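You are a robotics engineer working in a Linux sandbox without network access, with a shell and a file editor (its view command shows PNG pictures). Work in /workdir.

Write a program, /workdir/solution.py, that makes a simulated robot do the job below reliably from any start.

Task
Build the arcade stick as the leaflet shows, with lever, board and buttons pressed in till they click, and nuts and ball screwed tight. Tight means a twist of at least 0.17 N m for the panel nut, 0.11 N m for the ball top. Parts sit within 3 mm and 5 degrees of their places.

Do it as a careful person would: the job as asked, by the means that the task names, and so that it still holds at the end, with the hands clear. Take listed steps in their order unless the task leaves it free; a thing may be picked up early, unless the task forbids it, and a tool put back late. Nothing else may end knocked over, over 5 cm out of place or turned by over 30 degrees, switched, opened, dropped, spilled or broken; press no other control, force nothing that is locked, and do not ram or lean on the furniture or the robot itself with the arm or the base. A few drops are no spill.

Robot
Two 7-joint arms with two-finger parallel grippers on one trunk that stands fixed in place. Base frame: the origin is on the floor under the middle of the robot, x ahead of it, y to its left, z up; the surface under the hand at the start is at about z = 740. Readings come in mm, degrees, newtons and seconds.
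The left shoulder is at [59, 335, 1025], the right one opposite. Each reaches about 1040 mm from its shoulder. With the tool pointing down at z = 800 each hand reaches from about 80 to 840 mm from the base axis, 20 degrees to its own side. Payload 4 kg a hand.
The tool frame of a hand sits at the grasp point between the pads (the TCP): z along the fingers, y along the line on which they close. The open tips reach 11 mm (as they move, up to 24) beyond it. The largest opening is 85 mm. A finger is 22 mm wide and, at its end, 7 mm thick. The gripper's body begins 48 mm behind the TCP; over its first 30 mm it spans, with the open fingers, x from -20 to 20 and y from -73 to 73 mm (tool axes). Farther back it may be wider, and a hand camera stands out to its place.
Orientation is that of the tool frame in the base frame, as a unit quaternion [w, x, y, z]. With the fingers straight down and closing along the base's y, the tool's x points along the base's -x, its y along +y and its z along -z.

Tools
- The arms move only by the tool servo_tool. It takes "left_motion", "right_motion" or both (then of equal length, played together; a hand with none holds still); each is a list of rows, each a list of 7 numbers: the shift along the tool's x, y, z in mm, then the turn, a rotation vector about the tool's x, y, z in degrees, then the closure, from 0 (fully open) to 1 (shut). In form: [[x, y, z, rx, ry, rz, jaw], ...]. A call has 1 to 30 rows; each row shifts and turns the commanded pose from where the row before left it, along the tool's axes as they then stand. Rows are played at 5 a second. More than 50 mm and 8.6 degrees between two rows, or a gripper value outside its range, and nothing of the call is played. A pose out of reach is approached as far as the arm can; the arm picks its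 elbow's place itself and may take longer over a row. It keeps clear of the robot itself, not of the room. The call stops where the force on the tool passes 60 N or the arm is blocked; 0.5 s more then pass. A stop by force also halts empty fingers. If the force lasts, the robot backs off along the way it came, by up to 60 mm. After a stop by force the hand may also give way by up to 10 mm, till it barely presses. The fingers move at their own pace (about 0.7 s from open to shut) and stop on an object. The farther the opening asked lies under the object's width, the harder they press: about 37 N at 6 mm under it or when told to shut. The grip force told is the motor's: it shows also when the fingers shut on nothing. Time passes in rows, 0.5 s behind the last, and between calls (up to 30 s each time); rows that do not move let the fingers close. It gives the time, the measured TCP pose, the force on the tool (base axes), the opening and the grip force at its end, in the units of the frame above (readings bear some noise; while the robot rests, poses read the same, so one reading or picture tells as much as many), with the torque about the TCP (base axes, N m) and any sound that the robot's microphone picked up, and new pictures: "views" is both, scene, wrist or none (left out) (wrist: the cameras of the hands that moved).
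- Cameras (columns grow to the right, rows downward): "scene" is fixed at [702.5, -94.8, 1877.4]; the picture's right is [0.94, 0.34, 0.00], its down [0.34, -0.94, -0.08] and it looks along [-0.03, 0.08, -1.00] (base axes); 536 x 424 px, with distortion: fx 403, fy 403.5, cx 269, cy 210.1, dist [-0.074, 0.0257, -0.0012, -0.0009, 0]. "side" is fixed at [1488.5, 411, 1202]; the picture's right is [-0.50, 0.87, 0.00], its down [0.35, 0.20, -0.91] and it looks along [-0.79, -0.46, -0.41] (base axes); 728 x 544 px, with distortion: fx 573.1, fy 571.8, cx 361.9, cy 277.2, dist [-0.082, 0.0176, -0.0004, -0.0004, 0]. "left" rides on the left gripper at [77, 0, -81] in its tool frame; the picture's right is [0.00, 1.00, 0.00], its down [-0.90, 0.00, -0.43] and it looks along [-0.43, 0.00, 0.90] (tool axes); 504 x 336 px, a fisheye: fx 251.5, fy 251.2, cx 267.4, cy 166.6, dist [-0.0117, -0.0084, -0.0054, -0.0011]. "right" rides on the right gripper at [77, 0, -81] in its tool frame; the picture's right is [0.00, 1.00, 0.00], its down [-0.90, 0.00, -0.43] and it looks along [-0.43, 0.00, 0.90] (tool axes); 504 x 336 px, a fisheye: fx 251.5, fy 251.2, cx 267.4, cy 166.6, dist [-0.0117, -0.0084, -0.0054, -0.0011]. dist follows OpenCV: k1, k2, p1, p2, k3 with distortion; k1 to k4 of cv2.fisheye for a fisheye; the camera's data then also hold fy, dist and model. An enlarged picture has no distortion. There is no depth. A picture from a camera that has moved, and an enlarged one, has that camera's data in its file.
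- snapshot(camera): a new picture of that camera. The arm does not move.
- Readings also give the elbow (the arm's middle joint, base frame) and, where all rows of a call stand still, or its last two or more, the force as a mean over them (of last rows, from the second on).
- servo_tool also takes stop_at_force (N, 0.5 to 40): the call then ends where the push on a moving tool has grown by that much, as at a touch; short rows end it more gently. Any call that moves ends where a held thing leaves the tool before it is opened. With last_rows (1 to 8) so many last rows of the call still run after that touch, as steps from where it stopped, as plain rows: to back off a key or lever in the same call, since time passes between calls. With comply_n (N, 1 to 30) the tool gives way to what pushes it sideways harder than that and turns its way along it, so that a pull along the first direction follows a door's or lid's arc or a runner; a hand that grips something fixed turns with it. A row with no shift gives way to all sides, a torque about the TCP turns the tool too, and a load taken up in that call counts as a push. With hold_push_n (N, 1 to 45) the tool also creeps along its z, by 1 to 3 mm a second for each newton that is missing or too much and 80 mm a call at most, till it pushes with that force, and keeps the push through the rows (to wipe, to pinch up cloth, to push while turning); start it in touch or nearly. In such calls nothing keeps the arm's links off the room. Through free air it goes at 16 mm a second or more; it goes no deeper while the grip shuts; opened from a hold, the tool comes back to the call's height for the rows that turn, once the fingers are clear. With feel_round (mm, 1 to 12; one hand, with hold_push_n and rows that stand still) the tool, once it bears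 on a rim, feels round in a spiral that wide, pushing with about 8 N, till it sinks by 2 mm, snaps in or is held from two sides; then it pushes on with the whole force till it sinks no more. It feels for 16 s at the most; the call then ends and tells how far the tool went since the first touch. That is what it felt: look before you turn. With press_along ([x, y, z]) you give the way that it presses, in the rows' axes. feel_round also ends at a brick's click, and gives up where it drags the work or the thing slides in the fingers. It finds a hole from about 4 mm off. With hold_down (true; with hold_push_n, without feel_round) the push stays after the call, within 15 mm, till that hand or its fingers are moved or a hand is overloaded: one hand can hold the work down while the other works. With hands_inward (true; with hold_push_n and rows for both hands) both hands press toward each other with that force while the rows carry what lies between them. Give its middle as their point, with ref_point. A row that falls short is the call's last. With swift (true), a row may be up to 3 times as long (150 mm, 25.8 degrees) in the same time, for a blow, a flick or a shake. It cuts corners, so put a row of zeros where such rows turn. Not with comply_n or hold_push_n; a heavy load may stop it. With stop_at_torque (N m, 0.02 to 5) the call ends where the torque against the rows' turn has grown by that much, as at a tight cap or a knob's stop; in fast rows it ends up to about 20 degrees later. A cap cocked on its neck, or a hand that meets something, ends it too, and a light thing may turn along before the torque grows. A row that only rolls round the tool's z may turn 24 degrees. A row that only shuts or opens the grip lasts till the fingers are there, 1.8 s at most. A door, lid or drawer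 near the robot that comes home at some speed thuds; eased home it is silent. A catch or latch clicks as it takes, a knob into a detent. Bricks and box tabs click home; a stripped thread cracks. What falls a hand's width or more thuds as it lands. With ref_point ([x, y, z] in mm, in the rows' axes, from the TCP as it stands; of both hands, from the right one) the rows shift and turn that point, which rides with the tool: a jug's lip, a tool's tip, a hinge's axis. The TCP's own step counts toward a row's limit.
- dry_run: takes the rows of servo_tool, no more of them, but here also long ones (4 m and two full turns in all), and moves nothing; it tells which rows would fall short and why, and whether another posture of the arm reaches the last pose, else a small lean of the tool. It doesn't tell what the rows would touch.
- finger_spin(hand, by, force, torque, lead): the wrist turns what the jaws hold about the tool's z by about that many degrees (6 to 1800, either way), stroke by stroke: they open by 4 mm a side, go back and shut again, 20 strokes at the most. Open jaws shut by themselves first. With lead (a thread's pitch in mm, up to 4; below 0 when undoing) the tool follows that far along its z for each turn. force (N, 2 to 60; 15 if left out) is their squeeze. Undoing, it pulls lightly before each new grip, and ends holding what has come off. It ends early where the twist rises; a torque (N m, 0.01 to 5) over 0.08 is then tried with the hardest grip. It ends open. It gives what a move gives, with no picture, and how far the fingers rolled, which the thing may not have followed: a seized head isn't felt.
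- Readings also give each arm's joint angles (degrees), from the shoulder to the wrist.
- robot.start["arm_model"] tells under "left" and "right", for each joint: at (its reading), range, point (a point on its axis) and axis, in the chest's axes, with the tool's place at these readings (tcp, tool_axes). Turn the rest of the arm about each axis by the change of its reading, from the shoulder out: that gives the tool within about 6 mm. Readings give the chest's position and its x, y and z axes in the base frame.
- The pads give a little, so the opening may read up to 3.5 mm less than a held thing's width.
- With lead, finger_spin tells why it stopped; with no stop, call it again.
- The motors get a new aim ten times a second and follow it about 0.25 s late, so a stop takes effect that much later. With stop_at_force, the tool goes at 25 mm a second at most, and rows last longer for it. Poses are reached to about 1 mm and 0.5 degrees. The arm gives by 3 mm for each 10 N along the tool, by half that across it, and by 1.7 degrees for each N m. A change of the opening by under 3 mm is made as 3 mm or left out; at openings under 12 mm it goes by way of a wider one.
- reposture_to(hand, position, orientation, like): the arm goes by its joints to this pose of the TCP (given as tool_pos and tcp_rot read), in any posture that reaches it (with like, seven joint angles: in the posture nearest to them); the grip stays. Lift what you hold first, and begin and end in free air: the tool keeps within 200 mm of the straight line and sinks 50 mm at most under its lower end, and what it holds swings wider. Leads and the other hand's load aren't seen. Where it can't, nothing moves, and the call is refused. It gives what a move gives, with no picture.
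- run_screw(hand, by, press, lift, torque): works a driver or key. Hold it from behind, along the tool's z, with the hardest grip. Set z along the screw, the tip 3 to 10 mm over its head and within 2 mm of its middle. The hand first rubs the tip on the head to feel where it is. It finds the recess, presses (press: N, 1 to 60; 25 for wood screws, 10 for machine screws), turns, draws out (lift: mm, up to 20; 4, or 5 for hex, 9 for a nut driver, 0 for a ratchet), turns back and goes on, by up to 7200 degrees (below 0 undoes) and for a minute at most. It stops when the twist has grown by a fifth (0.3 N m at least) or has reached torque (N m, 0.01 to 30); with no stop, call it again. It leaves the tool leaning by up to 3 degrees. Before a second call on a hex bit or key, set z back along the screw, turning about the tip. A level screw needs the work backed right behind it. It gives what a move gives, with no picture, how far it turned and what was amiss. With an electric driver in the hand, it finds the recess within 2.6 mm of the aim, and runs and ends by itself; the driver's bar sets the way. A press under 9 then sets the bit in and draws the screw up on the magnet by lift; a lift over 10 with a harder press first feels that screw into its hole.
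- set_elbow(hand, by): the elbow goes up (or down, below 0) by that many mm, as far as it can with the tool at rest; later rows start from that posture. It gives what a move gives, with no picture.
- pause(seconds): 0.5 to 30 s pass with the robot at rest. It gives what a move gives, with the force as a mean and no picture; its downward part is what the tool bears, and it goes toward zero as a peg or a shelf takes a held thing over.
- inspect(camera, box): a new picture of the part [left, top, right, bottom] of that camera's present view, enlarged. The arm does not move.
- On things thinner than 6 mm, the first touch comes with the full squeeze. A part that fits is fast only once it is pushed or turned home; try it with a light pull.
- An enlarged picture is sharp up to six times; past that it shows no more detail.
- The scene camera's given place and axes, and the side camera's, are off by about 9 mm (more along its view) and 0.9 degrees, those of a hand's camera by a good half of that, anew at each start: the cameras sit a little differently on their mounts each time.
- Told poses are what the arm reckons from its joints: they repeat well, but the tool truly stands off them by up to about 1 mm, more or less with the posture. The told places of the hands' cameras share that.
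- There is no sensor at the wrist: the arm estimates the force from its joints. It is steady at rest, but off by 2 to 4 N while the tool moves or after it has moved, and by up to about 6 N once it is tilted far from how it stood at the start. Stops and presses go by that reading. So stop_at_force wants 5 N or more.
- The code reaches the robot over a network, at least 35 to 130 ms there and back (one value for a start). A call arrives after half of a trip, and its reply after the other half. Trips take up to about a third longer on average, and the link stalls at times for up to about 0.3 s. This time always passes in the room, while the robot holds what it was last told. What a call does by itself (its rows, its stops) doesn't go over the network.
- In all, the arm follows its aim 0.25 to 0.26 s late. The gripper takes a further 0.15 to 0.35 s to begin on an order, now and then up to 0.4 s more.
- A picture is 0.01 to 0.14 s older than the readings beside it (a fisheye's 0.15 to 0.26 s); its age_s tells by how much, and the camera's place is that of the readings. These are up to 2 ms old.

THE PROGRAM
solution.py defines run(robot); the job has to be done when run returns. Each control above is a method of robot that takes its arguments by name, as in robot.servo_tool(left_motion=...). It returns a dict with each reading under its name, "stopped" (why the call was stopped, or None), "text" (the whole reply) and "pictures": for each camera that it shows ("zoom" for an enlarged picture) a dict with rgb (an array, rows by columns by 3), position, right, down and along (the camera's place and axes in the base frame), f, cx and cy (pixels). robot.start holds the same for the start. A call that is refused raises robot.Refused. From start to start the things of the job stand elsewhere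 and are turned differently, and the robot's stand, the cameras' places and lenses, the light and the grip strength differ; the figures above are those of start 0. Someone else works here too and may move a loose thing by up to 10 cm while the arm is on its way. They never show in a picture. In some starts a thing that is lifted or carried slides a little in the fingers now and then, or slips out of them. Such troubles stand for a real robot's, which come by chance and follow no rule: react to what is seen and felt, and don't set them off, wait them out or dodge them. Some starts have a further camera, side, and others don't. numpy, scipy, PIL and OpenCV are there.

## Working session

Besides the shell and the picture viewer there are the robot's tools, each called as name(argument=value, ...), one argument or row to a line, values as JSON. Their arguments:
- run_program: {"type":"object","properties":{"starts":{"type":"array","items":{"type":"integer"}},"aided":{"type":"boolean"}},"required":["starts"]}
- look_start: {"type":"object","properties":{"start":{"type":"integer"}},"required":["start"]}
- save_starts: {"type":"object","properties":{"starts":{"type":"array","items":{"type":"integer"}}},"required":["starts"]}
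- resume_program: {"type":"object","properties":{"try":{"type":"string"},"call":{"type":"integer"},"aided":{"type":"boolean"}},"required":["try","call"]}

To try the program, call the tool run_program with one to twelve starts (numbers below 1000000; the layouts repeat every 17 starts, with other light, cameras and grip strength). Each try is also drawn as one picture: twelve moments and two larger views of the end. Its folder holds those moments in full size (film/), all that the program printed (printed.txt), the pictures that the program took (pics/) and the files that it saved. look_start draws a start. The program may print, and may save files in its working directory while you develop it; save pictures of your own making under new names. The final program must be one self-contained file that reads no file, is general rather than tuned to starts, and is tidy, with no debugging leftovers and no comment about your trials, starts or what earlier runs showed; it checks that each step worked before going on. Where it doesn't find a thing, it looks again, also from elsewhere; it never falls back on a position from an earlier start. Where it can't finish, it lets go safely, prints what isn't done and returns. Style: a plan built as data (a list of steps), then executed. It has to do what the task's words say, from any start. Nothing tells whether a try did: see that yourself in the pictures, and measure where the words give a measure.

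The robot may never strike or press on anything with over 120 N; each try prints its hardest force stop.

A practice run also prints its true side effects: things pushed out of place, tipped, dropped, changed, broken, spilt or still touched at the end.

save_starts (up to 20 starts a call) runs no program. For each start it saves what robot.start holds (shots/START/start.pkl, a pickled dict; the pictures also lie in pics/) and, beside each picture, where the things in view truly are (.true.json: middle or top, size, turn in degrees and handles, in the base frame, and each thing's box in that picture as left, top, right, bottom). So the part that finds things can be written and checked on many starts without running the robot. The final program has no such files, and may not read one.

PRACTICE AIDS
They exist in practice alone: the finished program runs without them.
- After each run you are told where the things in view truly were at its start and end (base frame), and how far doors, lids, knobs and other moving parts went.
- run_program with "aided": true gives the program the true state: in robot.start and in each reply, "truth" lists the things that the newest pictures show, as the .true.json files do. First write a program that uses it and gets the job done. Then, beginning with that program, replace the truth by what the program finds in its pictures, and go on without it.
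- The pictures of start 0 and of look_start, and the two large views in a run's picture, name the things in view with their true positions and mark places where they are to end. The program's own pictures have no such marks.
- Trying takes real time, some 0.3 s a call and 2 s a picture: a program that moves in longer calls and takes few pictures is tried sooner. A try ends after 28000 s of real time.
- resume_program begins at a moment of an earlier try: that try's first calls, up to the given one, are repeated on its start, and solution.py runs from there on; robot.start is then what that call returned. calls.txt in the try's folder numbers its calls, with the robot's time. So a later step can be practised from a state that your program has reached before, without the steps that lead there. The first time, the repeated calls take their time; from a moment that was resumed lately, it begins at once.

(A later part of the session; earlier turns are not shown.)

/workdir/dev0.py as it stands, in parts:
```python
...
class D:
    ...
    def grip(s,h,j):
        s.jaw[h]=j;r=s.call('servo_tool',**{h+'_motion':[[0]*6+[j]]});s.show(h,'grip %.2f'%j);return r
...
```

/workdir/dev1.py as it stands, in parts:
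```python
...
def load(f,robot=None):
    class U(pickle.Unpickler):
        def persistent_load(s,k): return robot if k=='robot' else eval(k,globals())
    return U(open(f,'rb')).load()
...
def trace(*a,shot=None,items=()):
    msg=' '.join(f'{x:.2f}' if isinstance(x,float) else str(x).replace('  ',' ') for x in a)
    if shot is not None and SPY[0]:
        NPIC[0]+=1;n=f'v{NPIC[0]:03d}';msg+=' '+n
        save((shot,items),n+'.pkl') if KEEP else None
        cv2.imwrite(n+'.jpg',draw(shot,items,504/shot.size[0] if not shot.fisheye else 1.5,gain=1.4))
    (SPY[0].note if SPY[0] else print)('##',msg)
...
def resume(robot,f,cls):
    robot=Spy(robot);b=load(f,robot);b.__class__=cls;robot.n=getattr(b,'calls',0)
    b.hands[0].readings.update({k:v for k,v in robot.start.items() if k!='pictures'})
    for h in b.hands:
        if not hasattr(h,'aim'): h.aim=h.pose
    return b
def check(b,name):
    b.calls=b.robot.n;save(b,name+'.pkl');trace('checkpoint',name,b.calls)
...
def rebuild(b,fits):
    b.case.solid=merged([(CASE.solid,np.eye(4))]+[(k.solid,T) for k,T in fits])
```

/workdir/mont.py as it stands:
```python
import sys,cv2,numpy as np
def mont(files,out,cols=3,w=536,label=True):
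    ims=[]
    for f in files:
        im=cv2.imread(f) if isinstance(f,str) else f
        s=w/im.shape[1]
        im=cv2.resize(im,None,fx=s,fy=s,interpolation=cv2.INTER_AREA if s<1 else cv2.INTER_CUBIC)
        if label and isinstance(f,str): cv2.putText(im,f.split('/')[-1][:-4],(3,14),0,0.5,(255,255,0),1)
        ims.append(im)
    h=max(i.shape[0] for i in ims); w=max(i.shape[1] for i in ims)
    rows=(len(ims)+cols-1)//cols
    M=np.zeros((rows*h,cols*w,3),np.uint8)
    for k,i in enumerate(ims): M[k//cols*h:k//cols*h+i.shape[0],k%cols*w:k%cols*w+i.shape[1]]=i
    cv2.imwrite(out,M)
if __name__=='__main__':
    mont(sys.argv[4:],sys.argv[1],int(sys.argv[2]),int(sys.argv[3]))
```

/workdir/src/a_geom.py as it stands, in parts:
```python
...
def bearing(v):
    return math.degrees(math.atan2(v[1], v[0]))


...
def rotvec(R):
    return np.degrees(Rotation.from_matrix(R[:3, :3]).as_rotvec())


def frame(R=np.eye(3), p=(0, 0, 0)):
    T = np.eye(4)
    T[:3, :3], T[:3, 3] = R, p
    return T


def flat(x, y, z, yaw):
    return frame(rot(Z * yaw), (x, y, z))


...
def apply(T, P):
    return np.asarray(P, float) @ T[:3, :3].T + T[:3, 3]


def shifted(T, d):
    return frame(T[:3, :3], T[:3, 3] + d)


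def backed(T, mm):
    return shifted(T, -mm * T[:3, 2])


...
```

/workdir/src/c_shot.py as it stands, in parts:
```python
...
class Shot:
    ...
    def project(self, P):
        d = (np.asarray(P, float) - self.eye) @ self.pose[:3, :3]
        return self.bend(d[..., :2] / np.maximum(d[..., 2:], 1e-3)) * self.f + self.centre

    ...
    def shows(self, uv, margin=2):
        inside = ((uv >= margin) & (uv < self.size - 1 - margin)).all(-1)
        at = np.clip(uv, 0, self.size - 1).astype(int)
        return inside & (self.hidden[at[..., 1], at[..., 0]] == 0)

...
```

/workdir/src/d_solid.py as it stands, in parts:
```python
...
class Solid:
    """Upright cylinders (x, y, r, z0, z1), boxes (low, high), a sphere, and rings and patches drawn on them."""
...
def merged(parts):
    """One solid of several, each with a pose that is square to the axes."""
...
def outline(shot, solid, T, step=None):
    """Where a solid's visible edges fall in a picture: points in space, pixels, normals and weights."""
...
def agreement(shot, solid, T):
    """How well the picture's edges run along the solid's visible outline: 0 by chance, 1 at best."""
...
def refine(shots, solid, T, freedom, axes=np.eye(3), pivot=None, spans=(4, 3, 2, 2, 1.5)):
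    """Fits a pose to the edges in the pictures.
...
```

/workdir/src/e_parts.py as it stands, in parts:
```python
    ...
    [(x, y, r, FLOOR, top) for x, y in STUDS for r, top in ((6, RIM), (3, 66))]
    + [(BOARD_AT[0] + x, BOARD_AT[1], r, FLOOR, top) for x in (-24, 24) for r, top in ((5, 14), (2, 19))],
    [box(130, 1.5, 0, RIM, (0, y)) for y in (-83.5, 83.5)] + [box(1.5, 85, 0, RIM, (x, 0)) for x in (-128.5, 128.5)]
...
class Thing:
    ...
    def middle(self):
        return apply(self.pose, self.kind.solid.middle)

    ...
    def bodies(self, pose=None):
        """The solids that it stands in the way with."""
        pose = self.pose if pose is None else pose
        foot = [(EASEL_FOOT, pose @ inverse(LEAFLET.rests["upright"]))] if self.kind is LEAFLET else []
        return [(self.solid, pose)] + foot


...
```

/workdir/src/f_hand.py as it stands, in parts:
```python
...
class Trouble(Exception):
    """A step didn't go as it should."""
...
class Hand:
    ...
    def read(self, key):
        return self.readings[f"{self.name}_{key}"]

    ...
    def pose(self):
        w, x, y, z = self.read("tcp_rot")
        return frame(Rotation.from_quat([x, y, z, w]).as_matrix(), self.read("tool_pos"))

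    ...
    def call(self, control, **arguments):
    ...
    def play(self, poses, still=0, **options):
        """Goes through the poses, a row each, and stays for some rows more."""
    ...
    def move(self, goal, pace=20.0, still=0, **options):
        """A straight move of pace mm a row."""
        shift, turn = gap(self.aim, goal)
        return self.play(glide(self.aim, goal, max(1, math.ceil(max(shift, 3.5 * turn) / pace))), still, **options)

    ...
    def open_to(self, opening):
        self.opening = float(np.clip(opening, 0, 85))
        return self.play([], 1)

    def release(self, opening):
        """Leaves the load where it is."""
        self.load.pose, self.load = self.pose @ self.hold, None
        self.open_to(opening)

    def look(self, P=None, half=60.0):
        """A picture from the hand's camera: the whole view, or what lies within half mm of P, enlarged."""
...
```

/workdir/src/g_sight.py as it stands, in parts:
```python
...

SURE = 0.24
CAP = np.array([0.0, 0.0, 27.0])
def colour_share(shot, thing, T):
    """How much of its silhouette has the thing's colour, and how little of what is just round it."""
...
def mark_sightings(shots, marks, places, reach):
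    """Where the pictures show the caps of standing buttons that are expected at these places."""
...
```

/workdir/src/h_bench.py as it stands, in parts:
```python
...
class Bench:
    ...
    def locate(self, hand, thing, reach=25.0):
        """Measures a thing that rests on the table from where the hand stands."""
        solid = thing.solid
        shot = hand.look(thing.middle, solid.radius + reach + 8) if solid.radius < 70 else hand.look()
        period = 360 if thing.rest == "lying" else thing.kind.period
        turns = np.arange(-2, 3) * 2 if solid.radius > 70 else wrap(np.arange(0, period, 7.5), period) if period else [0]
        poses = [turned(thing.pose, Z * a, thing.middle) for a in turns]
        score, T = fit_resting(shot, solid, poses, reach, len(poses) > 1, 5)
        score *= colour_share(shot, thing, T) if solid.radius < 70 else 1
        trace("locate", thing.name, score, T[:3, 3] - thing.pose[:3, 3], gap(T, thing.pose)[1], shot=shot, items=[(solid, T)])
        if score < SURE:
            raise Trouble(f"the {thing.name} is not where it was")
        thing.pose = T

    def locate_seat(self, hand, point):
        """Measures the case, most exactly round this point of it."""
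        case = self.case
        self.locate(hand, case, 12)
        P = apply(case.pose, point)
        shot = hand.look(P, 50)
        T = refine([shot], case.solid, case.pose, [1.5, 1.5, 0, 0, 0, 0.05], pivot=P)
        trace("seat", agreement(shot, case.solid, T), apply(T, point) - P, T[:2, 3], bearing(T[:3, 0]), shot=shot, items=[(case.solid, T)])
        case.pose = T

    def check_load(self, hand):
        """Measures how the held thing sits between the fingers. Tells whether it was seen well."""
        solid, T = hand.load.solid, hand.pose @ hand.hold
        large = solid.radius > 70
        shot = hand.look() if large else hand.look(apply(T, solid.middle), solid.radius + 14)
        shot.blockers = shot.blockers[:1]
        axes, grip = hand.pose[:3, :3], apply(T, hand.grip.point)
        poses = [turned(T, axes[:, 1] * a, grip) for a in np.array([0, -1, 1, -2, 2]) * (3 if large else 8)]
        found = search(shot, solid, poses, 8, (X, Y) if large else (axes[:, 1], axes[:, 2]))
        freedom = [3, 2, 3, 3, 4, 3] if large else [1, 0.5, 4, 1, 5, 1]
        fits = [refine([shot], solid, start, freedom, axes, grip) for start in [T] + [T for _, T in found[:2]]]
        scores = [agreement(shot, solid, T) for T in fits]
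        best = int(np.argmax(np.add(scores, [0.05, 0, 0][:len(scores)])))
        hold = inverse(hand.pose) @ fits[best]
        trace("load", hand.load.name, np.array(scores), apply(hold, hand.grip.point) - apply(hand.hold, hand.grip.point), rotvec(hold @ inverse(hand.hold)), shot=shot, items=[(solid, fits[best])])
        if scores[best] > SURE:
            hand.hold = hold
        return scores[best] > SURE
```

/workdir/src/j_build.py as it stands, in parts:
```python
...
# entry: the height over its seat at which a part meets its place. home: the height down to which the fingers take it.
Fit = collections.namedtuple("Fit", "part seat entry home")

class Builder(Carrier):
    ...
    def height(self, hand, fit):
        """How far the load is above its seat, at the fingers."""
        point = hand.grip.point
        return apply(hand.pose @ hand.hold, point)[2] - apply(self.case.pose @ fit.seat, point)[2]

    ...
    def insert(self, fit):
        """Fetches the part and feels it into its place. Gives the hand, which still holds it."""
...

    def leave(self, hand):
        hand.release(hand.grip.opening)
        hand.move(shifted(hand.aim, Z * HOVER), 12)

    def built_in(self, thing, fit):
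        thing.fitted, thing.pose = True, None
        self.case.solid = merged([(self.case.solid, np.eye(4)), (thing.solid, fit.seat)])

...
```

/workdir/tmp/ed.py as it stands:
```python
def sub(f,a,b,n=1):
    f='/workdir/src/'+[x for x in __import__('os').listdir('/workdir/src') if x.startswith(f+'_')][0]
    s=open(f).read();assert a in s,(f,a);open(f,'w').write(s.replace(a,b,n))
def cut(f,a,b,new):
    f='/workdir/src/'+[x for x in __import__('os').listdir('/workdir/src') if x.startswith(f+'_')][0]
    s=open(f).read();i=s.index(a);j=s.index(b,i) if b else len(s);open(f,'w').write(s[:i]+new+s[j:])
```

```bash
cd /workdir && cat > tmp/t2.py <<'EOF'
exec(open('dev1.py').read())
out,b=load('runs/021_start3/cal.pkl')
marks=[t for t in b.things if t.kind is BUTTON];P0=np.array([apply(t.pose,CAP) for t in marks])
H=np.array([(x,y,54.) for x,y in BIG_HOLES+SMALL_HOLES])
for name,(S,C,old,new) in out.items():
    print(name,'old',old[:3,3],rotvec(old),'new',new[:3,3],rotvec(new))
    for s in C: s.pose=s.told@new
    seen=mark_sightings(C,marks,P0,6)
    holes=[]
    for s in S:
        s.pose=s.told@old;T=b.case.pose
        for _ in range(2): T=refine([s],b.case.solid,T,[4,4,4,0,0,2])
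        print(T[:3,3],end='')
        for i,p in enumerate(H):
            M=Solid(boxes=[box(1,1,-9,-8)],rings=[(0,0,15 if i<8 else 12,0)]);U=frame(p=apply(T,p))
            _,uv,_,_=outline(s,M,U,1.)
            if len(uv)>60 and s.shows(uv).all():
                U=refine([s],M,U,[2,2,1,0,0,0],spans=(2,1.5));holes.append((s,i,s.project(U[:3,3])))
    print()
    for label,obs,Q,sh in(('buttons',seen,P0,C),('holes',holes,apply(b.case.pose,H),S)):
      for mode in range(4):
        f0=[s.f.copy() for s in sh]
        def res(x):
            fix=frame(rot(x[3:6]),x[:3]);P=Q+np.c_[x[8:].reshape(-1,2),np.full(len(Q),x[6]*(mode&1))]
            for s,f in zip(sh,f0): s.pose=s.told@fix;s.f=f*(1+x[7]/100*(mode>1))
            return np.r_[np.ravel([(s.project(P[i])-uv)/.5 for s,i,uv in obs]),x/30]
        r=least_squares(res,np.zeros(8+2*len(Q)),loss='soft_l1');sd=np.sqrt(np.diag(np.linalg.inv(r.jac.T@r.jac)))
        P=Q[:,:2]+r.x[8:].reshape(-1,2)
        print(label,len(obs),mode,r.x[:8],'sd',sd[[0,2,3,6,7]],round(r.cost,1),(np.std(P,0)**2).sum()**.5/(np.std(Q[:,:2],0)**2).sum()**.5,(P-Q[:,:2]).mean(0));res(r.x*0)
EOF
python tmp/t2.py
```

```text
left old [-2.88  2.87  3.62] [-0.54  0.19  0.17] new [-2.74  2.43  3.53] [-0.65  0.2   0.18]
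[627.73 -26.54 742.15][627.85 -27.11 737.47][628.11 -26.67 741.9 ][627.55 -26.98 741.54][628.33 -26.95 741.43][628.07 -26.96 741.29][627.45 -27.74 742.06][627.9  -27.07 741.77][627.38 -27.57 741.85][627.7  -26.94 741.63][628.04 -27.12 741.34][628.01 -27.17 741.38][628.22 -26.84 741.76][628.09 -27.15 741.66][627.82 -26.9  742.15][627.86 -27.12 737.54]
buttons 22 0 [ 0.18  1.92  2.91 -0.8  -0.78  2.34  0.   -0.  ] sd [ 6.38  2.06  0.28 30.   30.  ] 16.0 1.0011441042646176 [ 1.22 -0.91]
buttons 22 1 [ 0.07  7.63 -8.85 -0.8  -0.74  2.25 13.19 -0.  ] sd [ 6.4  19.64  0.28 21.89 30.  ] 15.8 1.0007493536505003 [ 1.16 -0.88]
buttons 22 2 [ 0.13  1.22 -5.02 -0.92 -0.73  2.29 -0.    3.98] sd [ 6.73  8.31  0.31 30.    4.  ] 15.4 0.9912744323946782 [ 0.89 -1.14]
buttons 22 3 [  0.07   5.67 -13.56  -0.91  -0.71   2.24  10.19   3.71] sd [ 6.73 20.39  0.31 22.11  4.07] 15.3 0.9916411810892355 [ 0.87 -1.11]
holes 99 0 [-12.05   3.18   4.    -0.52   3.32  -6.     0.     0.  ] sd [ 6.28  1.01  0.11 30.   30.  ] 122.3 1.0098441920331538 [0.4  1.71]
holes 99 1 [-11.26   7.23  -4.76  -0.52   3.05  -5.46   9.67  -0.  ] sd [ 6.44 14.45  0.11 15.97 30.  ] 122.1 1.0097711583827027 [0.4  1.49]
holes 99 2 [-12.05   3.1    4.34  -0.55   3.33  -6.01  -0.    -0.26] sd [ 6.28  1.34  0.13 30.    0.68] 122.2 1.0108509051218602 [0.43 1.71]
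holes 99 3 [-11.28   7.08  -4.28  -0.55   3.06  -5.48   9.5   -0.25] sd [ 6.44 14.46  0.13 15.92  0.68] 122.0 1.010739043207149 [0.43 1.49]
right old [-5.26  4.08 -7.19] [-0.33 -0.19 -0.03] new [-5.5   3.3  -8.07] [-0.56 -0.1   0.11]
[627.97 -27.44 741.8 ][627.85 -26.86 741.52][628.3  -27.11 742.06][627.68 -27.05 741.62][627.75 -26.17 742.5 ][627.59 -26.66 737.75][626.96 -27.07 742.42][627.84 -26.94 741.8 ][627.19 -26.83 742.44][627.74 -26.86 741.56][627.82 -26.65 742.24][627.82 -26.72 737.73][628.05 -26.86 742.01][627.76 -27.03 741.67][627.97 -26.74 741.3 ][627.94 -26.89 741.34]
buttons 25 0 [-6.44  3.13 -8.17 -0.64  0.21 -0.43  0.    0.  ] sd [ 6.54  1.78  0.21 30.   30.  ] 16.3 1.0054514570351236 [-0.72  0.51]
buttons 25 1 [-6.42  1.43 -4.58 -0.63  0.2  -0.41 -3.96  0.  ] sd [ 6.52 15.9   0.21 17.39 30.  ] 16.3 1.0053696807351002 [-0.71  0.5 ]
buttons 25 2 [ -6.16   1.93 -17.69  -0.89   0.1   -0.02   0.     4.22] sd [ 6.99  8.99  0.31 30.    3.88] 15.7 0.9981662090010338 [-0.63  0.05]
buttons 25 3 [ -6.08  -1.65 -10.93  -0.9    0.07   0.07  -8.13   4.49] sd [ 6.97 17.5   0.31 18.32  3.87] 15.6 0.9975809726533986 [-0.59 -0.01]
holes 104 0 [-0.08  3.19 -6.71 -0.37 -1.82  3.4   0.    0.  ] sd [ 7.18  0.88  0.11 30.   30.  ] 123.1 1.0081209173919061 [-0.59 -2.4 ]
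holes 104 1 [-0.1   4.74 -9.94 -0.37 -1.81  3.39  3.59  0.  ] sd [ 7.22 16.19  0.11 17.95 30.  ] 123.1 1.0080788113076102 [-0.59 -2.39]
holes 104 2 [-0.21  3.03 -6.2  -0.42 -1.78  3.31  0.   -0.42] sd [ 7.19  1.23  0.14 30.    0.71] 122.9 1.0099991741742316 [-0.54 -2.36]
holes 104 3 [ -0.25   4.95 -10.2   -0.42  -1.77   3.28   4.46  -0.44] sd [ 7.24 16.29  0.14 18.1   0.71] 122.9 1.0100094683545968 [-0.54 -2.35]
```

```bash
cd /workdir && python - <<'EOF'
exec(open('tmp/ed.py').read())
cut('h','''        trace("locate"''','    def locate_seat','''        if score < SURE:
            trace("lost", thing.name, score, shot=shot, items=[(solid, T)])
            raise Trouble(f"the {thing.name} is not where it was")
        if solid.radius > 70:
            T = refine([shot], solid, T, [3, 3, 3, 0, 0, 1])
        trace("locate", thing.name, score, T[:3, 3] - thing.pose[:3, 3], gap(T, thing.pose)[1], shot=shot, items=[(solid, T)])
        thing.pose = shifted(T, Z * (thing.pose[2, 3] - T[2, 3]))
        return T

''')
cut('h','''        self.locate(hand, case, 12)''','    def check_load','''        T = self.locate(hand, case, 12)
        P = apply(T, point)
        shot = hand.look(P, 50)
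        T = refine([shot], case.solid, T, [1, 1, 0, 0, 0, 0.05], pivot=P)
        trace("seat", agreement(shot, case.solid, T), apply(T, point) - P, T[:2, 3], bearing(T[:3, 0]), shot=shot, items=[(case.solid, T)])
        case.pose = shifted(T, Z * (TABLE - T[2, 3]))

''')
sub('h','''            hand.hold = hold
''','''            sunk = (apply(hold, hand.grip.point) - apply(hand.hold, hand.grip.point))[2]
            hand.hold = shifted(hold, -Z * sunk * (abs(sunk) < 2.5))
''')
sub('e','((5, 14), (2, 19))','((5, 13.5), (2, 19))')
cut('j','    def leave(',None,'''    def built_in(self, hand, thing, fit):
        """Lifts the hand away and looks whether the part is in its place."""
        hand.move(shifted(hand.aim, Z * HOVER), 12)
        hand.open_to(85)
        seat = self.case.pose @ fit.seat
        shot = hand.look() if thing.kind is PANEL else hand.look(apply(seat, thing.solid.middle), thing.solid.radius + 20)
        shot.blockers += self.case.bodies() if thing.kind not in (LEVER, BOARD) else []
        T = refine([shot], thing.solid, seat, [2, 2, 2, 0, 0, 1])
        trace("built", thing.name, agreement(shot, thing.solid, T), T[:3, 3] - seat[:3, 3], shot=shot, items=[(thing.solid, T)])
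        thing.fitted, thing.pose = True, None
        self.case.solid = merged([(self.case.solid, np.eye(4)), (thing.solid, fit.seat)])

    def lay(self, fit):
        hand = self.insert(fit)
        thing = hand.load
        hand.release(hand.grip.opening)
        self.built_in(hand, thing, fit)

    def click(self, fit, top, opening):
        """Puts the part in and presses on its top, with the fingers so far open, till it clicks."""
        hand = self.insert(fit)
        thing, above = hand.load, self.height(hand, fit)
        hand.release(hand.grip.opening)
        if not hand.sounds:
            seated = backed(frame(hand.aim[:3, :3], apply(self.case.pose @ fit.seat, Z * top)), tip(opening))
            hand.move(shifted(seated, Z * (above + 6)), 10)
            hand.open_to(opening)
            hand.move(shifted(seated, -Z), 3, 0, stop_at_force=7)
            trace("touch", hand.pose[2, 3] - seated[2, 3])
            for force in (20, 32, 45):
                if not hand.sounds:
                    hand.play([], 10, hold_push_n=force)
                    trace("pressed", force, hand.pose[2, 3] - seated[2, 3], hand.sounds)
            hand.play([], 10, hold_push_n=1)
        if not hand.sounds:
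            hand.move(shifted(hand.aim, Z * HOVER), 12)
            raise Trouble(f"the {fit.part} did not click")
        self.built_in(hand, thing, fit)

    def screw(self, fit, torque):
        """Sets the part on its thread and turns it down till it takes this twist."""
        hand = self.insert(fit)
        thing, above = hand.load, self.height(hand, fit)
        seated, turns = shifted(hand.pose, -Z * above), 0.0
        hand.load = None
        while turns * PITCH < above + 4:
            reply = hand.call("finger_spin", hand=hand.name, by=1080, lead=PITCH, torque=torque)
            hand.aim, hand.opening = hand.pose, hand.width
            turns += reply["fingers rolled"] / 360
            trace("spun", turns, above, hand.pose[:3, 3] - seated[:3, 3], hand.sounds)
            if reply["stopped"]:
                break
            hand.move(frame(hand.aim[:3, :3], seated[:3, 3] + Z * max(0, above - turns * PITCH - 1)))
        hand.open_to(hand.grip.opening)
        self.built_in(hand, thing, fit)
''')
sub('j','Fit = coll','PITCH = 1.0\nFit = coll')
EOF
cat > solution.py <<'EOF'
exec(open('/workdir/dev1.py').read())
def run(robot):
    b=resume(robot,'/workdir/runs/019_start3/c3.pkl',Builder)
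    rebuild(b,[(LEVER,flat(*LEVER_AT,FLOOR,0)),(BOARD,flat(*BOARD_AT,14,0)),(PANEL,flat(0,0,RIM,0))])
    b.case.pose=flat(628,-26,740,101.4)
    for s in STUDS: b.screw(Fit('nut',flat(*s,DECK,0),12,6),.25)
    check(b,'c4')
    for c,H in BUTTON_HOLES.items():
        for s in H: b.click(Fit(c+' button',flat(*s,DECK-27,0),27,13),34,0)
    check(b,'c5')
    for s in SMALL_HOLES: b.click(Fit('small button',flat(*s,DECK-27,0),27,13),34,0)
    check(b,'c6')
    b.lay(Fit('sleeve',flat(*LEVER_AT,43,0),53,0))
    b.lay(Fit('dust cover',flat(*LEVER_AT,DECK,0),42,0))
    check(b,'c7')
    b.screw(Fit('ball',flat(*LEVER_AT,104.8,0),9,4),.17)
    check(b,'c8')
EOF
```

```text
(no output)
```

resume_program(
  try="019_start3",
  call=285,
)

```text
start 3: the program crashed; ended at 752 s after 42 calls; force stops 0; side effects: none; picture: runs/022_start3/film.png
truly, at the start (base frame, mm): arcade stick case middle [628.0, -26.0, 773.0], turned 101.0 degrees; top panel middle [964.0, 34.0, 754.0], turned 160.0 degrees; shaft sleeve middle [326.0, -187.0, 760.0], turned -37.0 degrees; dust cover middle [434.0, -155.0, 746.0], turned 144.0 degrees; lever unit middle [901.0, -247.0, 766.0], turned -49.0 degrees; encoder board middle [1009.0, -222.0, 746.0], turned 85.0 degrees; arcade button middle [480.0, -11.0, 757.0], turned -158.0 degrees; arcade button middle [477.0, 100.0, 757.0], turned -65.0 degrees; arcade button middle [428.0, 236.0, 757.0], turned -10.0 degrees; arcade button middle [402.0, 161.0, 757.0], turned 96.0 degrees; arcade button middle [339.0, 204.0, 757.0], turned 138.0 degrees; arcade button middle [466.0, -90.0, 757.0], turned -65.0 degrees; arcade button middle [318.0, -44.0, 757.0], turned 33.0 degrees; arcade button middle [375.0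, 76.0, 757.0], turned -25.0 degrees; small button middle [820.0, -134.0, 753.0], turned -127.0 degrees; small button middle [313.0, -295.0, 753.0], turned 171.0 degrees
truly, at the end (base frame, mm): arcade stick case middle [628.0, -26.0, 773.0], turned 102.0 degrees; top panel middle [628.0, -27.0, 792.0], turned 101.0 degrees; shaft sleeve middle [326.0, -187.0, 760.0], turned -37.0 degrees; dust cover middle [434.0, -155.0, 746.0], turned 144.0 degrees; lever unit middle [668.0, -102.0, 792.0], turned 102.0 degrees; encoder board middle [601.0, -103.0, 760.0], turned 101.0 degrees; arcade button middle [480.0, -11.0, 757.0], turned -158.0 degrees; arcade button middle [477.0, 100.0, 757.0], turned -65.0 degrees; arcade button middle [428.0, 236.0, 757.0], turned -10.0 degrees; arcade button middle [402.0, 161.0, 757.0], turned 96.0 degrees; arcade button middle [339.0, 204.0, 757.0], turned 138.0 degrees; arcade button middle [466.0, -90.0, 757.0], turned -65.0 degrees; arcade button middle [318.0, -44.0, 757.0], turned 33.0 degrees; arcade button middle [375.0, 76.0, 757.0], turned -25.0 degrees; small button middle [820.0, -134.0, 753.0], turned -127.0 degrees; small button middle [313.0, -295.0, 753.0], turned 171.0 degrees
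Traceback (most recent call last):
  File "solution.py", line 6, in run
    for s in STUDS: b.screw(Fit('nut',flat(*s,DECK,0),12,6),.25)
                    ~~~~~~~^^^^^^^^^^^^^^^^^^^^^^^^^^^^^^^^^^^^^
  File "/workdir/src/j_build.py", line 223, in screw
    hand = self.insert(fit)
  File "/workdir/src/j_build.py", line 170, in insert
    hand, goal = self.bring_over(fit)
                 ~~~~~~~~~~~~~~~^^^^^
  File "/workdir/src/j_build.py", line 152, in bring_over
    hand = self.fetch(fit)
  File "/workdir/src/j_build.py", line 140, in fetch
    self.take(way, thing)
    ~~~~~~~~~^^^^^^^^^^^^
  File "/workdir/src/i_carry.py", line 64, in take
    self.locate(hand, thing)
    ~~~~~~~~~~~^^^^^^^^^^^^^
  File "/workdir/src/h_bench.py", line 131, in locate
    raise Trouble(f"the {thing.name} is not where it was")
<run_path>.Trouble: the nut is not where it was
```

```bash
cd /workdir; grep "^##" runs/022_start3/log.txt | cut -c4-110 | sed 's/ \+/ /g'
```

```text
locate nut 0.39 [-0.35 0.67 0. ] 0.00 v001
took nut 24.80 25.60
locate case 0.93 [-1.04 -0.66 1.8 ] 0.36 v002
seat 0.91 [-0.27 -0.19 0. ] [626.7 -26.85] 101.75 v003
load nut [0.82 0.82 0.77] [ 0.19 0.31 -1.2 ] [0.04 0.69 0.01] v004
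down 5.70 [-0.58 0.48]
spun 2.47 5.70 [1.8 0.3 5.5] []
spun 4.47 5.70 [1.2 0.3 2.6] []
spun 6.01 5.70 [ 1.1 -0.3 0.1] []
built nut 0.94 [-0.62 1.12 -0.05] v005
lost nut 0.15 v006
```

```bash
cd /workdir; ./lg 022 "down" 200 | head -24; python mont.py tmp/a.png 3 400 runs/022_start3/v001.jpg runs/022_start3/v005.jpg runs/022_start3/v006.jpg && echo made
```

```text
## down 5.70 [-0.58 0.48]
309 t605.7 finger_spin by=1080 lead=1.0 torque=0.2 -> r [594.6,-150.2,826.6] F[0.4,0,0.3] w38.1 g0.1  ['fingers rolled: 890.0', 'strokes: 6']
## spun 2.47 5.70 [1.8 0.3 5.5] []
310 t606.5 S 1r[1.8,-0.1,3.3,0,0,0]j0.55 -> r [592.9,-150.2,822.9] F[1.5,-0.7,0.5] w37.7 g0.1  
311 t665.9 finger_spin by=1080 lead=1.0 torque=0.2 -> r [594,-150.2,823.7] F[-1.5,0.5,-0.1] w38.1 g0.0  ['fingers rolled: 720.0', 'strokes: 5']
## spun 4.47 5.70 [1.2 0.3 2.6] []
312 t666.7 S 1r[1.2,-0.2,2.4,0,0,0]j0.55 -> r [592.5,-149.8,820.5] F[0.6,-0.6,1.7] w37.7 g0.0  
313 t730.7 finger_spin by=1080 lead=1.0 torque=0.2 -> r [593.9,-150.8,821.2] F[0.9,-1.3,-0.1] w37.1 g0.0 STOP the twist at the wrist rose to the torque asked for ['fingers rolled: 553.0', 'strokes: 6'
## spun 6.01 5.70 [ 1.1 -0.3 0.1] []
314 t732.0 S 1r[0,0,0,0,0,0]j0.53 -> r [593.9,-150.8,821.2] F[1,-1.4,0] w40.5 g0.1  
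315 t733.7 S 6r[-0.3,-0.8,-70,0,0,0]j0.53 -> r [593.6,-150.7,891.1] F[-0.1,-0.3,0] w40.5 g0.0  
## built nut 0.94 [-0.62 1.12 -0.05] v005
319 t737.4 R [606.6, -145.8, 990.2] -> r [606.9,-146.4,990.1] F[-0.4,-0.8,0.4] w85.3 g0.0 q[23,32,9,75,-8,64,-48]  
320 t739.9 R [513.4, -475.9, 1056.9] -> r [513.1,-476.3,1057.2] F[2.2,-0.8,1.1] w85.3 g0.1 q[-16,19,5,81,-4,75,-24]  
321 t742.4 R [270, -630, 1110] -> r [269.2,-629.4,1109.6] F[0.7,0,1.6] w85.3 g0.1 q[-54,7,1,88,0,85,0]  
322 t745.0 R [478.3, 433.3, 1027.2] -> l [479,433.4,1026.7] F[2,-0.7,0.2] w31.3 g0.0 q[-13,18,1,88,0,74,38]  
323 t747.6 R [484.6, 111.8, 935.2] -> l [484.6,111.5,934.6] F[1.3,-0.1,-0.5] w31.3 g0.0 q[27,29,0,90,1,62,74]  
324 t750.1 R [246.1, -139.1, 837.2] -> l [245.4,-138.8,836.5] F[1.6,-0.4,0.1] w31.3 g0.1 q[66,39,-3,92,3,49,110]  
## lost nut 0.15 v006
made
```

View /workdir/tmp/a.png

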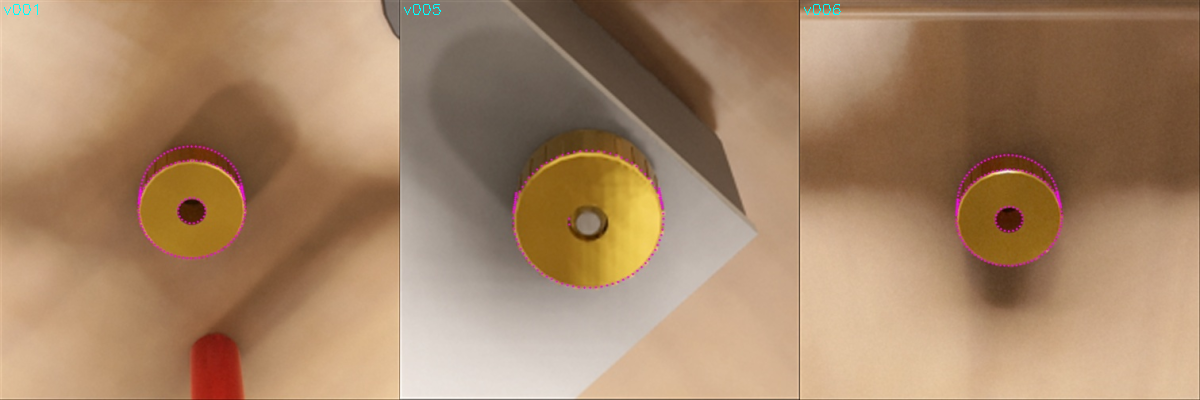

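```bash
cd /workdir && python - <<'EOF'
exec(open('tmp/ed.py').read())
sub('h','''        score *= colour_share(shot, thing, T) if solid.radius < 70 else 1
        if score < SURE:''','''        if score < CLEAR or thing.kind is BUTTON and colour_share(shot, thing, T) < 0.3:''')
sub('g','SURE = 0.24','SURE, CLEAR = 0.24, 0.4')
sub('h','if scores[best] > SURE:','if scores[best] > CLEAR:')
sub('h','return scores[best] > SURE','return scores[best] > CLEAR')
sub('j','''        self.case.solid = merged([(self.case.solid, np.eye(4)), (thing.solid, fit.seat)])
''','''        self.case.solid = merged([(self.case.solid, np.eye(4)), (thing.solid, fit.seat)])
        check(self, f"s{sum(t.fitted for t in self.things)}")
''')
EOF
cat > solution.py <<'EOF'
exec(open('/workdir/dev1.py').read())
def run(robot):
    b=resume(robot,'/workdir/runs/019_start3/c3.pkl',Builder);b.robot.n=318
    rebuild(b,[(LEVER,flat(*LEVER_AT,FLOOR,0)),(BOARD,flat(*BOARD_AT,14,0)),(PANEL,flat(0,0,RIM,0)),(NUT,flat(*STUDS[0],DECK,0))])
    b.case.pose=flat(628,-26,740,101.4)
    t=min((t for t in b.things if t.kind is NUT),key=lambda t:abs(t.middle[0]-353));t.fitted=True;t.pose=None
    for h in b.hands: h.aim=h.pose;h.parked=h.name=='left';h.opening=h.width
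    for s in STUDS[1:]: b.screw(Fit('nut',flat(*s,DECK,0),12,6),.25)
    for c,H in BUTTON_HOLES.items():
        for s in H: b.click(Fit(c+' button',flat(*s,DECK-27,0),27,13),34,0)
    for s in SMALL_HOLES: b.click(Fit('small button',flat(*s,DECK-27,0),27,13),34,0)
    b.lay(Fit('sleeve',flat(*LEVER_AT,43,0),53,0))
    b.lay(Fit('dust cover',flat(*LEVER_AT,DECK,0),42,0))
    b.screw(Fit('ball',flat(*LEVER_AT,104.8,0),9,4),.17)
EOF
```

```text
(no output)
```

resume_program(
  try="022_start3",
  call=318,
)

```text
start 3: the program crashed; ended at 1756 s after 569 calls; force stops 0; side effects: none; picture: runs/023_start3/film.png
truly, at the start (base frame, mm): arcade stick case middle [628.0, -26.0, 773.0], turned 101.0 degrees; top panel middle [964.0, 34.0, 754.0], turned 160.0 degrees; shaft sleeve middle [326.0, -187.0, 760.0], turned -37.0 degrees; dust cover middle [434.0, -155.0, 746.0], turned 144.0 degrees; lever unit middle [901.0, -247.0, 766.0], turned -49.0 degrees; encoder board middle [1009.0, -222.0, 746.0], turned 85.0 degrees; arcade button middle [480.0, -11.0, 757.0], turned -158.0 degrees; arcade button middle [477.0, 100.0, 757.0], turned -65.0 degrees; arcade button middle [428.0, 236.0, 757.0], turned -10.0 degrees; arcade button middle [402.0, 161.0, 757.0], turned 96.0 degrees; arcade button middle [339.0, 204.0, 757.0], turned 138.0 degrees; arcade button middle [466.0, -90.0, 757.0], turned -65.0 degrees; arcade button middle [318.0, -44.0, 757.0], turned 33.0 degrees; arcade button middle [375.0, 76.0, 757.0], turned -25.0 degrees; small button middle [820.0, -134.0, 753.0], turned -127.0 degrees; small button middle [313.0, -295.0, 753.0], turned 171.0 degrees
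truly, at the end (base frame, mm): arcade stick case middle [629.0, -26.0, 773.0], turned 102.0 degrees; top panel middle [628.0, -27.0, 792.0], turned 101.0 degrees; shaft sleeve middle [326.0, -187.0, 760.0], turned -37.0 degrees; dust cover middle [434.0, -155.0, 746.0], turned 144.0 degrees; lever unit middle [668.0, -102.0, 792.0], turned 102.0 degrees; encoder board middle [601.0, -103.0, 760.0], turned 102.0 degrees; arcade button middle [688.0, -35.0, 785.0], turned -143.0 degrees; arcade button middle [649.0, -43.0, 785.0], turned -84.0 degrees; arcade button middle [628.0, -8.0, 785.0], turned -30.0 degrees; arcade button middle [668.0, 0.0, 785.0], turned 18.0 degrees; arcade button middle [621.0, 31.0, 785.0], turned -174.0 degrees; arcade button middle [660.0, 39.0, 785.0], turned -13.0 degrees; arcade button middle [620.0, 70.0, 785.0], turned 75.0 degrees; arcade button middle [659.0, 78.0, 785.0], turned 46.0 degrees; small button middle [570.0, -20.0, 785.0], turned -77.0 degrees; small button middle [240.0, -150.0, 753.0], turned -93.0 degrees
Traceback (most recent call last):
  File "solution.py", line 11, in run
    for s in SMALL_HOLES: b.click(Fit('small button',flat(*s,DECK-27,0),27,13),34,0)
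                          ~~~~~~~^^^^^^^^^^^^^^^^^^^^^^^^^^^^^^^^^^^^^^^^^^^^^^^^^^^
  File "/workdir/src/j_build.py", line 203, in click
    hand = self.insert(fit)
  File "/workdir/src/j_build.py", line 170, in insert
    hand, goal = self.bring_over(fit)
                 ~~~~~~~~~~~~~~~^^^^^
  File "/workdir/src/j_build.py", line 152, in bring_over
    hand = self.fetch(fit)
  File "/workdir/src/j_build.py", line 143, in fetch
    raise Trouble(f"no arm gets a good hold of the {fit.part}")
<run_path>.Trouble: no arm gets a good hold of the small button
```

```bash
cd /workdir; grep "^##" runs/023_start3/log.txt | cut -c4-110 | sed 's/ \+/ /g'
```

```text
locate nut 0.93 [2.02 2.38 0. ] 0.00 v001
took nut 23.10 25.60
locate case 0.92 [ 0.35 -1.16 1.8 ] 0.11 v002
seat 0.92 [-0.36 -0.13 0. ] [628. -27.29] 101.29 v003
load nut [0.83 0.83 0.8 ] [ 0.09 0.04 -1.22] [0.03 0.55 0. ] v004
down 11.80 [-0.18 -0.03]
felt 5.70 [-1.28 1.77]
down 5.70 [-1.28 1.77]
spun 2.47 5.70 [ 1.1 -1.3 3.6] []
spun 4.97 5.70 [ 0.9 -1.2 0.2] []
spun 6.01 5.70 [ 0.5 -1.3 0.2] []
built nut 0.94 [-1.45 1.43 -0.3 ] v005
checkpoint s5 354
locate red button 0.92 [-1.49 -0.84 0. ] 0.00 v006
took red button 33.30 34
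locate case 0.85 [-0.76 0.4 1.64] 0.69 v007
seat 0.93 [-0.39 -0.4 0. ] [626.84 -27.29] 101.97 v008
load red button [0.85 0.85 0.67] [-0.34 0.25 1.06] [ 0.17 0.49 -0.01] v009
down 11.40 [ 0.05 -0.1 ]
touch 1.47
pressed 20 0.37 ['snap']
built red button 0.95 [-0.14 -0.53 -0.17] v010
checkpoint s6 387
locate red button 0.91 [-0.84 -0.33 0. ] 0.00 v011
took red button 33.30 34
locate case 0.90 [0.81 0.55 2.01] 0.08 v012
seat 0.88 [-0.33 -0.08 0. ] [627.32 -26.82] 101.90 v013
load red button [0.84 0.84 0.85] [-0.41 0.38 1.47] [-0.5 0.23 -0.01] v014
down 24.90 [-0.99 -0.04]
felt 3.11 [-1.19 -0.24]
down 11.91 [-1.19 -0.24]
touch 1.87
pressed 20 1.57 []
pressed 32 0.37 ['snap']
built red button 0.93 [-0.23 -0.52 0.47] v015
checkpoint s7 420
locate yellow button 0.91 [-0.44 -0.4 0. ] 0.00 v016
took yellow button 33.30 34
locate case 0.91 [ 0.88 -0.62 1.91] 0.02 v017
seat 0.97 [-0.58 -0.13 0. ] [627.62 -27.57] 101.92 v018
load yellow button [0.84 0.84 0.8 ] [-0.2 0.18 1.29] [ 0.16 0.71 -0. ] v019
down 11.30 [-0.27 0.57]
touch 1.87
pressed 20 0.47 ['snap']
built yellow button 0.95 [-0.21 0.55 -0.47] v020
checkpoint s8 449
locate yellow button 0.91 [ 0.26 -0.46 0. ] 0.00 v021
took yellow button 33.30 34
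locate case 0.91 [0.43 0.95 1.8 ] 0.03 v022
seat 0.95 [-0.06 -0.06 0. ] [627.99 -26.68] 101.90 v023
load yellow button [0.85 0.85 0.76] [-0.54 0.05 1.5 ] [-0.26 0.35 0. ] v024
down 24.41 [-0.9 -0.08]
felt 3.41 [-1.1 0.02]
down 11.81 [-0.6 -0.08]
touch 1.77
pressed 20 1.47 []
pressed 32 0.47 ['snap']
built yellow button 0.92 [-0.96 -0.15 -0.05] v025
checkpoint s9 481
locate green button 0.91 [-0.56 -0.03 0. ] 0.00 v026
took green button 33.70 34
locate case 0.91 [ 0.27 -0.7 1.93] 0.61 v027
seat 0.96 [-0.51 0.08 0. ] [627.76 -27.3 ] 101.29 v028
load green button [0.8 0.8 0.67] [-0.65 0.12 1.3 ] [-0.1 0.33 -0. ] v029
down 12.11 [-0.42 0.69]
touch 2.77
pressed 20 2.37 []
pressed 32 2.17 []
pressed 45 0.97 ['snap']
built green button 0.93 [-0.19 1.44 -1.19] v030
checkpoint s10 516
locate green button 0.93 [0.87 0.37 0. ] 0.00 v031
took green button 33.30 34
locate case 0.86 [ 0.46 -0.08 1.43] 0.30 v032
seat 0.87 [0.12 0.06 0. ] [628.34 -27.32] 101.59 v033
load green button [0.81 0.81 0.42] [-0.32 -0.08 0.95] [0. 0.91 0. ] v034
down 11.72 [-0.3 0.03]
touch 2.87
pressed 20 2.17 []
pressed 32 1.17 ['snap']
built green button 0.92 [-0.12 -0.06 0.22] v035
checkpoint s11 548
locate blue button 0.90 [0.49 0.46 0. ] 0.00 v036
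took blue button 33.30 34
locate case 0.89 [-0.45 -0.17 1.74] 0.26 v037
seat 0.96 [-0.34 0.02 0. ] [627.54 -27.47] 101.32 v038
load blue button [0.83 0.83 0.67] [-0.2 -0.05 1.37] [-0.18 0.52 0. ] v039
down 11.80 [0.07 0.72]
touch 2.67
pressed 20 2.27 []
pressed 32 1.87 []
pressed 45 1.27 ['snap']
built blue button 0.91 [ 0.47 1.35 -1.22] v040
checkpoint s12 581
locate blue button 0.94 [-0.14 0.64 0. ] 0.00 v041
took blue button 33.70 34
locate case 0.85 [0.89 0.29 1.36] 0.25 v042
seat 0.87 [0.22 0.21 0. ] [628.66 -26.96] 101.58 v043
load blue button [0.83 0.83 0.45] [-0.47 -0.04 0.49] [ 0.19 0.48 -0. ] v044
down 12.31 [-0.01 0.27]
touch 2.57
pressed 20 2.07 []
pressed 32 1.17 ['snap']
built blue button 0.93 [ 0.37 0.54 -1.34] v045
checkpoint s13 611
stage small button right 28 [ 0.25 0.32 -0.91] [-0.41 0. -0.91] [271.94 -60. 751.59]
locate small button 0.64 [-0.84 -2.16 0. ] 1.79 v046
took small button 27.50 28
load small button [0.81 0.81 0.68] [ 0.03 -0.09 -0.23] [-0.23 1.5 0.68] v047
stage small button left 28 [ 0. 0. -1.] [-0. -0. -1.] [ 225.33 -141.53 751.59]
locate small button 0.86 [1.21 2.7 0. ] 1.95 v048
took small button 27.20 28
load small button [0.77 0.74 0.77] [ 0.25 0.17 -1.06] [ 0. -0.25 -0.17] v049
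stage small button right 28 [-0.41 0.23 -0.88] [-0.73 0.42 -0.54] [330.07 194.96 740. ]
locate small button 0.79 [-0.79 -0.41 0. ] 0.54 v050
took small button 27.50 28
load small button [0.72 0.74 0.75] [-0.02 -0.32 -1.08] [-0.23 -1.06 -0.36] v051
locate small button 0.77 [-0.13 -0.36 0. ] 0.00 v052
took small button 27.50 28
locate case 0.86 [-1.77 -0.11 1.54] 0.22 v053
seat 0.93 [0.43 0.27 0. ] [627.31 -26.81] 101.79 v054
load small button [0.72 0.72 0.61] [-0.83 0.17 1.1 ] [-0.01 0.42 -0.01] v055
down 12.00 [ 0.04 -0.5 ]
touch 0.47
pressed 20 0.27 []
pressed 32 0.17 ['snap']
built small button 0.87 [ 0.57 -1.02 -0.05] v056
checkpoint s14 711
stage small button left 28 [ 0.26 -0.03 -0.97] [-0.26 -0. -0.97] [ 256.94 -105. 751.59]
locate small button 0.72 [-0.43 2. 0. ] 1.46 v057
took small button 27.50 28
load small button [0.7 0.61 0.69] [ 0.87 0.15 -0.81] [0.19 3.41 0.74] v058
stage small button left 28 [ 0. 0. -1.] [ 0. -0. -1.] [ 254.67 -158.47 751.59]
locate small button 0.64 [-1.56 -2.69 0. ] 0.77 v059
took small button 27.20 28
load small button [0.63 0.64 0.54] [-0.32 -0.2 1.33] [ 0.03 1.58 -0.02] v060
stage small button left 28 [ 0. 0. -1.] [ 0. -0. -1.] [ 254.67 -158.47 751.59]
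locate small button 0.68 [-0.08 0.21 0. ] 0.29 v061
took small button 27.20 28
load small button [0.63 0.61 0.64] [-0.69 -0.06 0.03] [-0.01 -1.08 0.11] v062
stage small button left 28 [ 0. 0. -1.] [ 0. -0. -1.] [ 254.67 -158.47 751.59]
locate small button 0.68 [-0.05 -0.42 0. ] 0.49 v063
took small button 27.20 28
load small button [0.63 0.61 0.63] [-0.43 -0.11 1.41] [0. 2.11 0.03] v064
stage small button left 28 [ 0. 0. -1.] [ 0. -0. -1.] [ 254.67 -158.47 751.59]
locate small button 0.68 [-0.46 -0.27 0. ] 0.60 v065
took small button 27.20 28
load small button [0.64 0.62 0.64] [-0.26 -0.03 1.22] [-0. 2.06 0.08] v066
stage small button left 28 [ 0. 0. -1.] [ 0. -0. -1.] [ 254.67 -158.47 751.59]
locate small button 0.68 [ 0.71 -0.42 0. ] 0.24 v067
took small button 27.20 28
load small button [0.66 0.58 0.66] [-0.09 0.17 0.68] [-0.01 2.79 0.09] v068
stage small button left 28 [ 0. 0. -1.] [ 0. -0. -1.] [ 254.67 -158.47 751.59]
locate small button 0.68 [-0.13 0.42 0. ] 0.20 v069
took small button 27.20 28
load small button [0.64 0.61 0.64] [-0.3 0.13 1.47] [-0.05 1.59 0.13] v070
stage small button left 28 [ 0. 0. -1.] [ 0. -0. -1.] [ 254.67 -158.47 751.59]
locate small button 0.69 [ 0.6 -0.63 0. ] 0.57 v071
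took small button 27.20 28
load small button [0.62 0.62 0.59] [-0.33 -0.15 1.29] [0.1 1.58 0.08] v072
stage small button left 28 [ 0. 0. -1.] [ 0. -0. -1.] [ 254.67 -158.47 751.59]
locate small button 0.68 [ 0.54 -0.81 0. ] 0.69 v073
took small button 27.20 28
load small button [0.61 0.59 0.61] [-0.12 -0.23 1.2 ] [ 0.02 0.78 -0.21] v074
stage small button left 28 [ 0. 0. -1.] [ 0. -0. -1.] [ 254.67 -158.47 751.59]
locate small button 0.68 [ 0.41 -0.12 0. ] 1.10 v075
took small button 27.20 28
load small button [0.63 0.63 0.63] [-0.18 0.07 1.53] [ 0. 1.89 -0.15] v076
```

```bash
cd /workdir
for d in runs/0*; do echo $d $(stat -c %y $d/solution.py | cut -c12-19) $(stat -c %y $d/film.png | cut -c12-19) $(tail -1 $d/calls.txt | cut -d' ' -f1,2); done; grep -o "cpu[0-9.]*" runs/023_start3/log.txt | cut -c4- | awk '{s+=$1} END {print s}'; ./lg 023 "checkpoint s7" 110 | sed -n 1,42p | grep -v "##" | awk '{print $1,$2,$3,$4,$5}' | cut -c1-60 | column -c 200
```

```text
runs/002_start11 08:45:48 00:00:00 5 0.5
runs/003_start11 08:46:44 00:00:00 16 1.7
runs/004_start16 08:51:47 00:00:00 15 19.2
runs/005_start16 08:53:21 00:00:00 39 65.1
runs/006_start11 08:58:09 00:00:00 65 107.2
runs/007_start11 09:02:21 00:00:00 100 170.4
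runs/008_start13
runs/009_start13 09:12:06 00:00:00 24 48.8
runs/010_start3 09:20:01 00:00:00 80 114.8
runs/011_start17 09:24:38 00:00:00 60 118.7
runs/011_start18 09:24:39 00:00:00 56 121.8
runs/011_start19 09:25:08 00:00:00 63 115.2
runs/011_start20 09:25:12 00:00:00 60 116.4
runs/011_start21 09:24:40 00:00:00 59 114.4
runs/011_start22 09:24:40 00:00:00 59 112.0
runs/012_start25 09:51:27 00:00:00 81 173.8
runs/012_start27 09:51:27 00:00:00 80 178.7
runs/012_start3 09:51:26 00:00:00 82 179.7
runs/013_start3 10:01:39 00:00:00 154 301.2
runs/014_start3 10:08:00 00:00:00 275 495.6
runs/015_start3 18:57:26 00:00:00 164 316.2
runs/016_start3 20:42:37 00:00:00 212 398.4
runs/017_start3 20:46:35 00:00:00 211 404.2
runs/018_start3 21:01:35 00:00:00 217 395.8
runs/019_start3 21:03:39 00:00:00 285 507.4
runs/020_start3 21:08:34 00:00:00 318 760.1
runs/021_start3 21:21:31 00:00:00 438 764.7
runs/022_start3 21:26:46 00:00:00 327 752.2
runs/023_start3 21:38:54 00:00:00 887 1755.9
41.8stat: cannot statx 'runs/008_start13/solution.py': No such file or directory
stat: cannot statx 'runs/008_start13/film.png': No such file or directory
tail: cannot open 'runs/008_start13/calls.txt' for reading: No such file or directory
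bash: column: command not found
```

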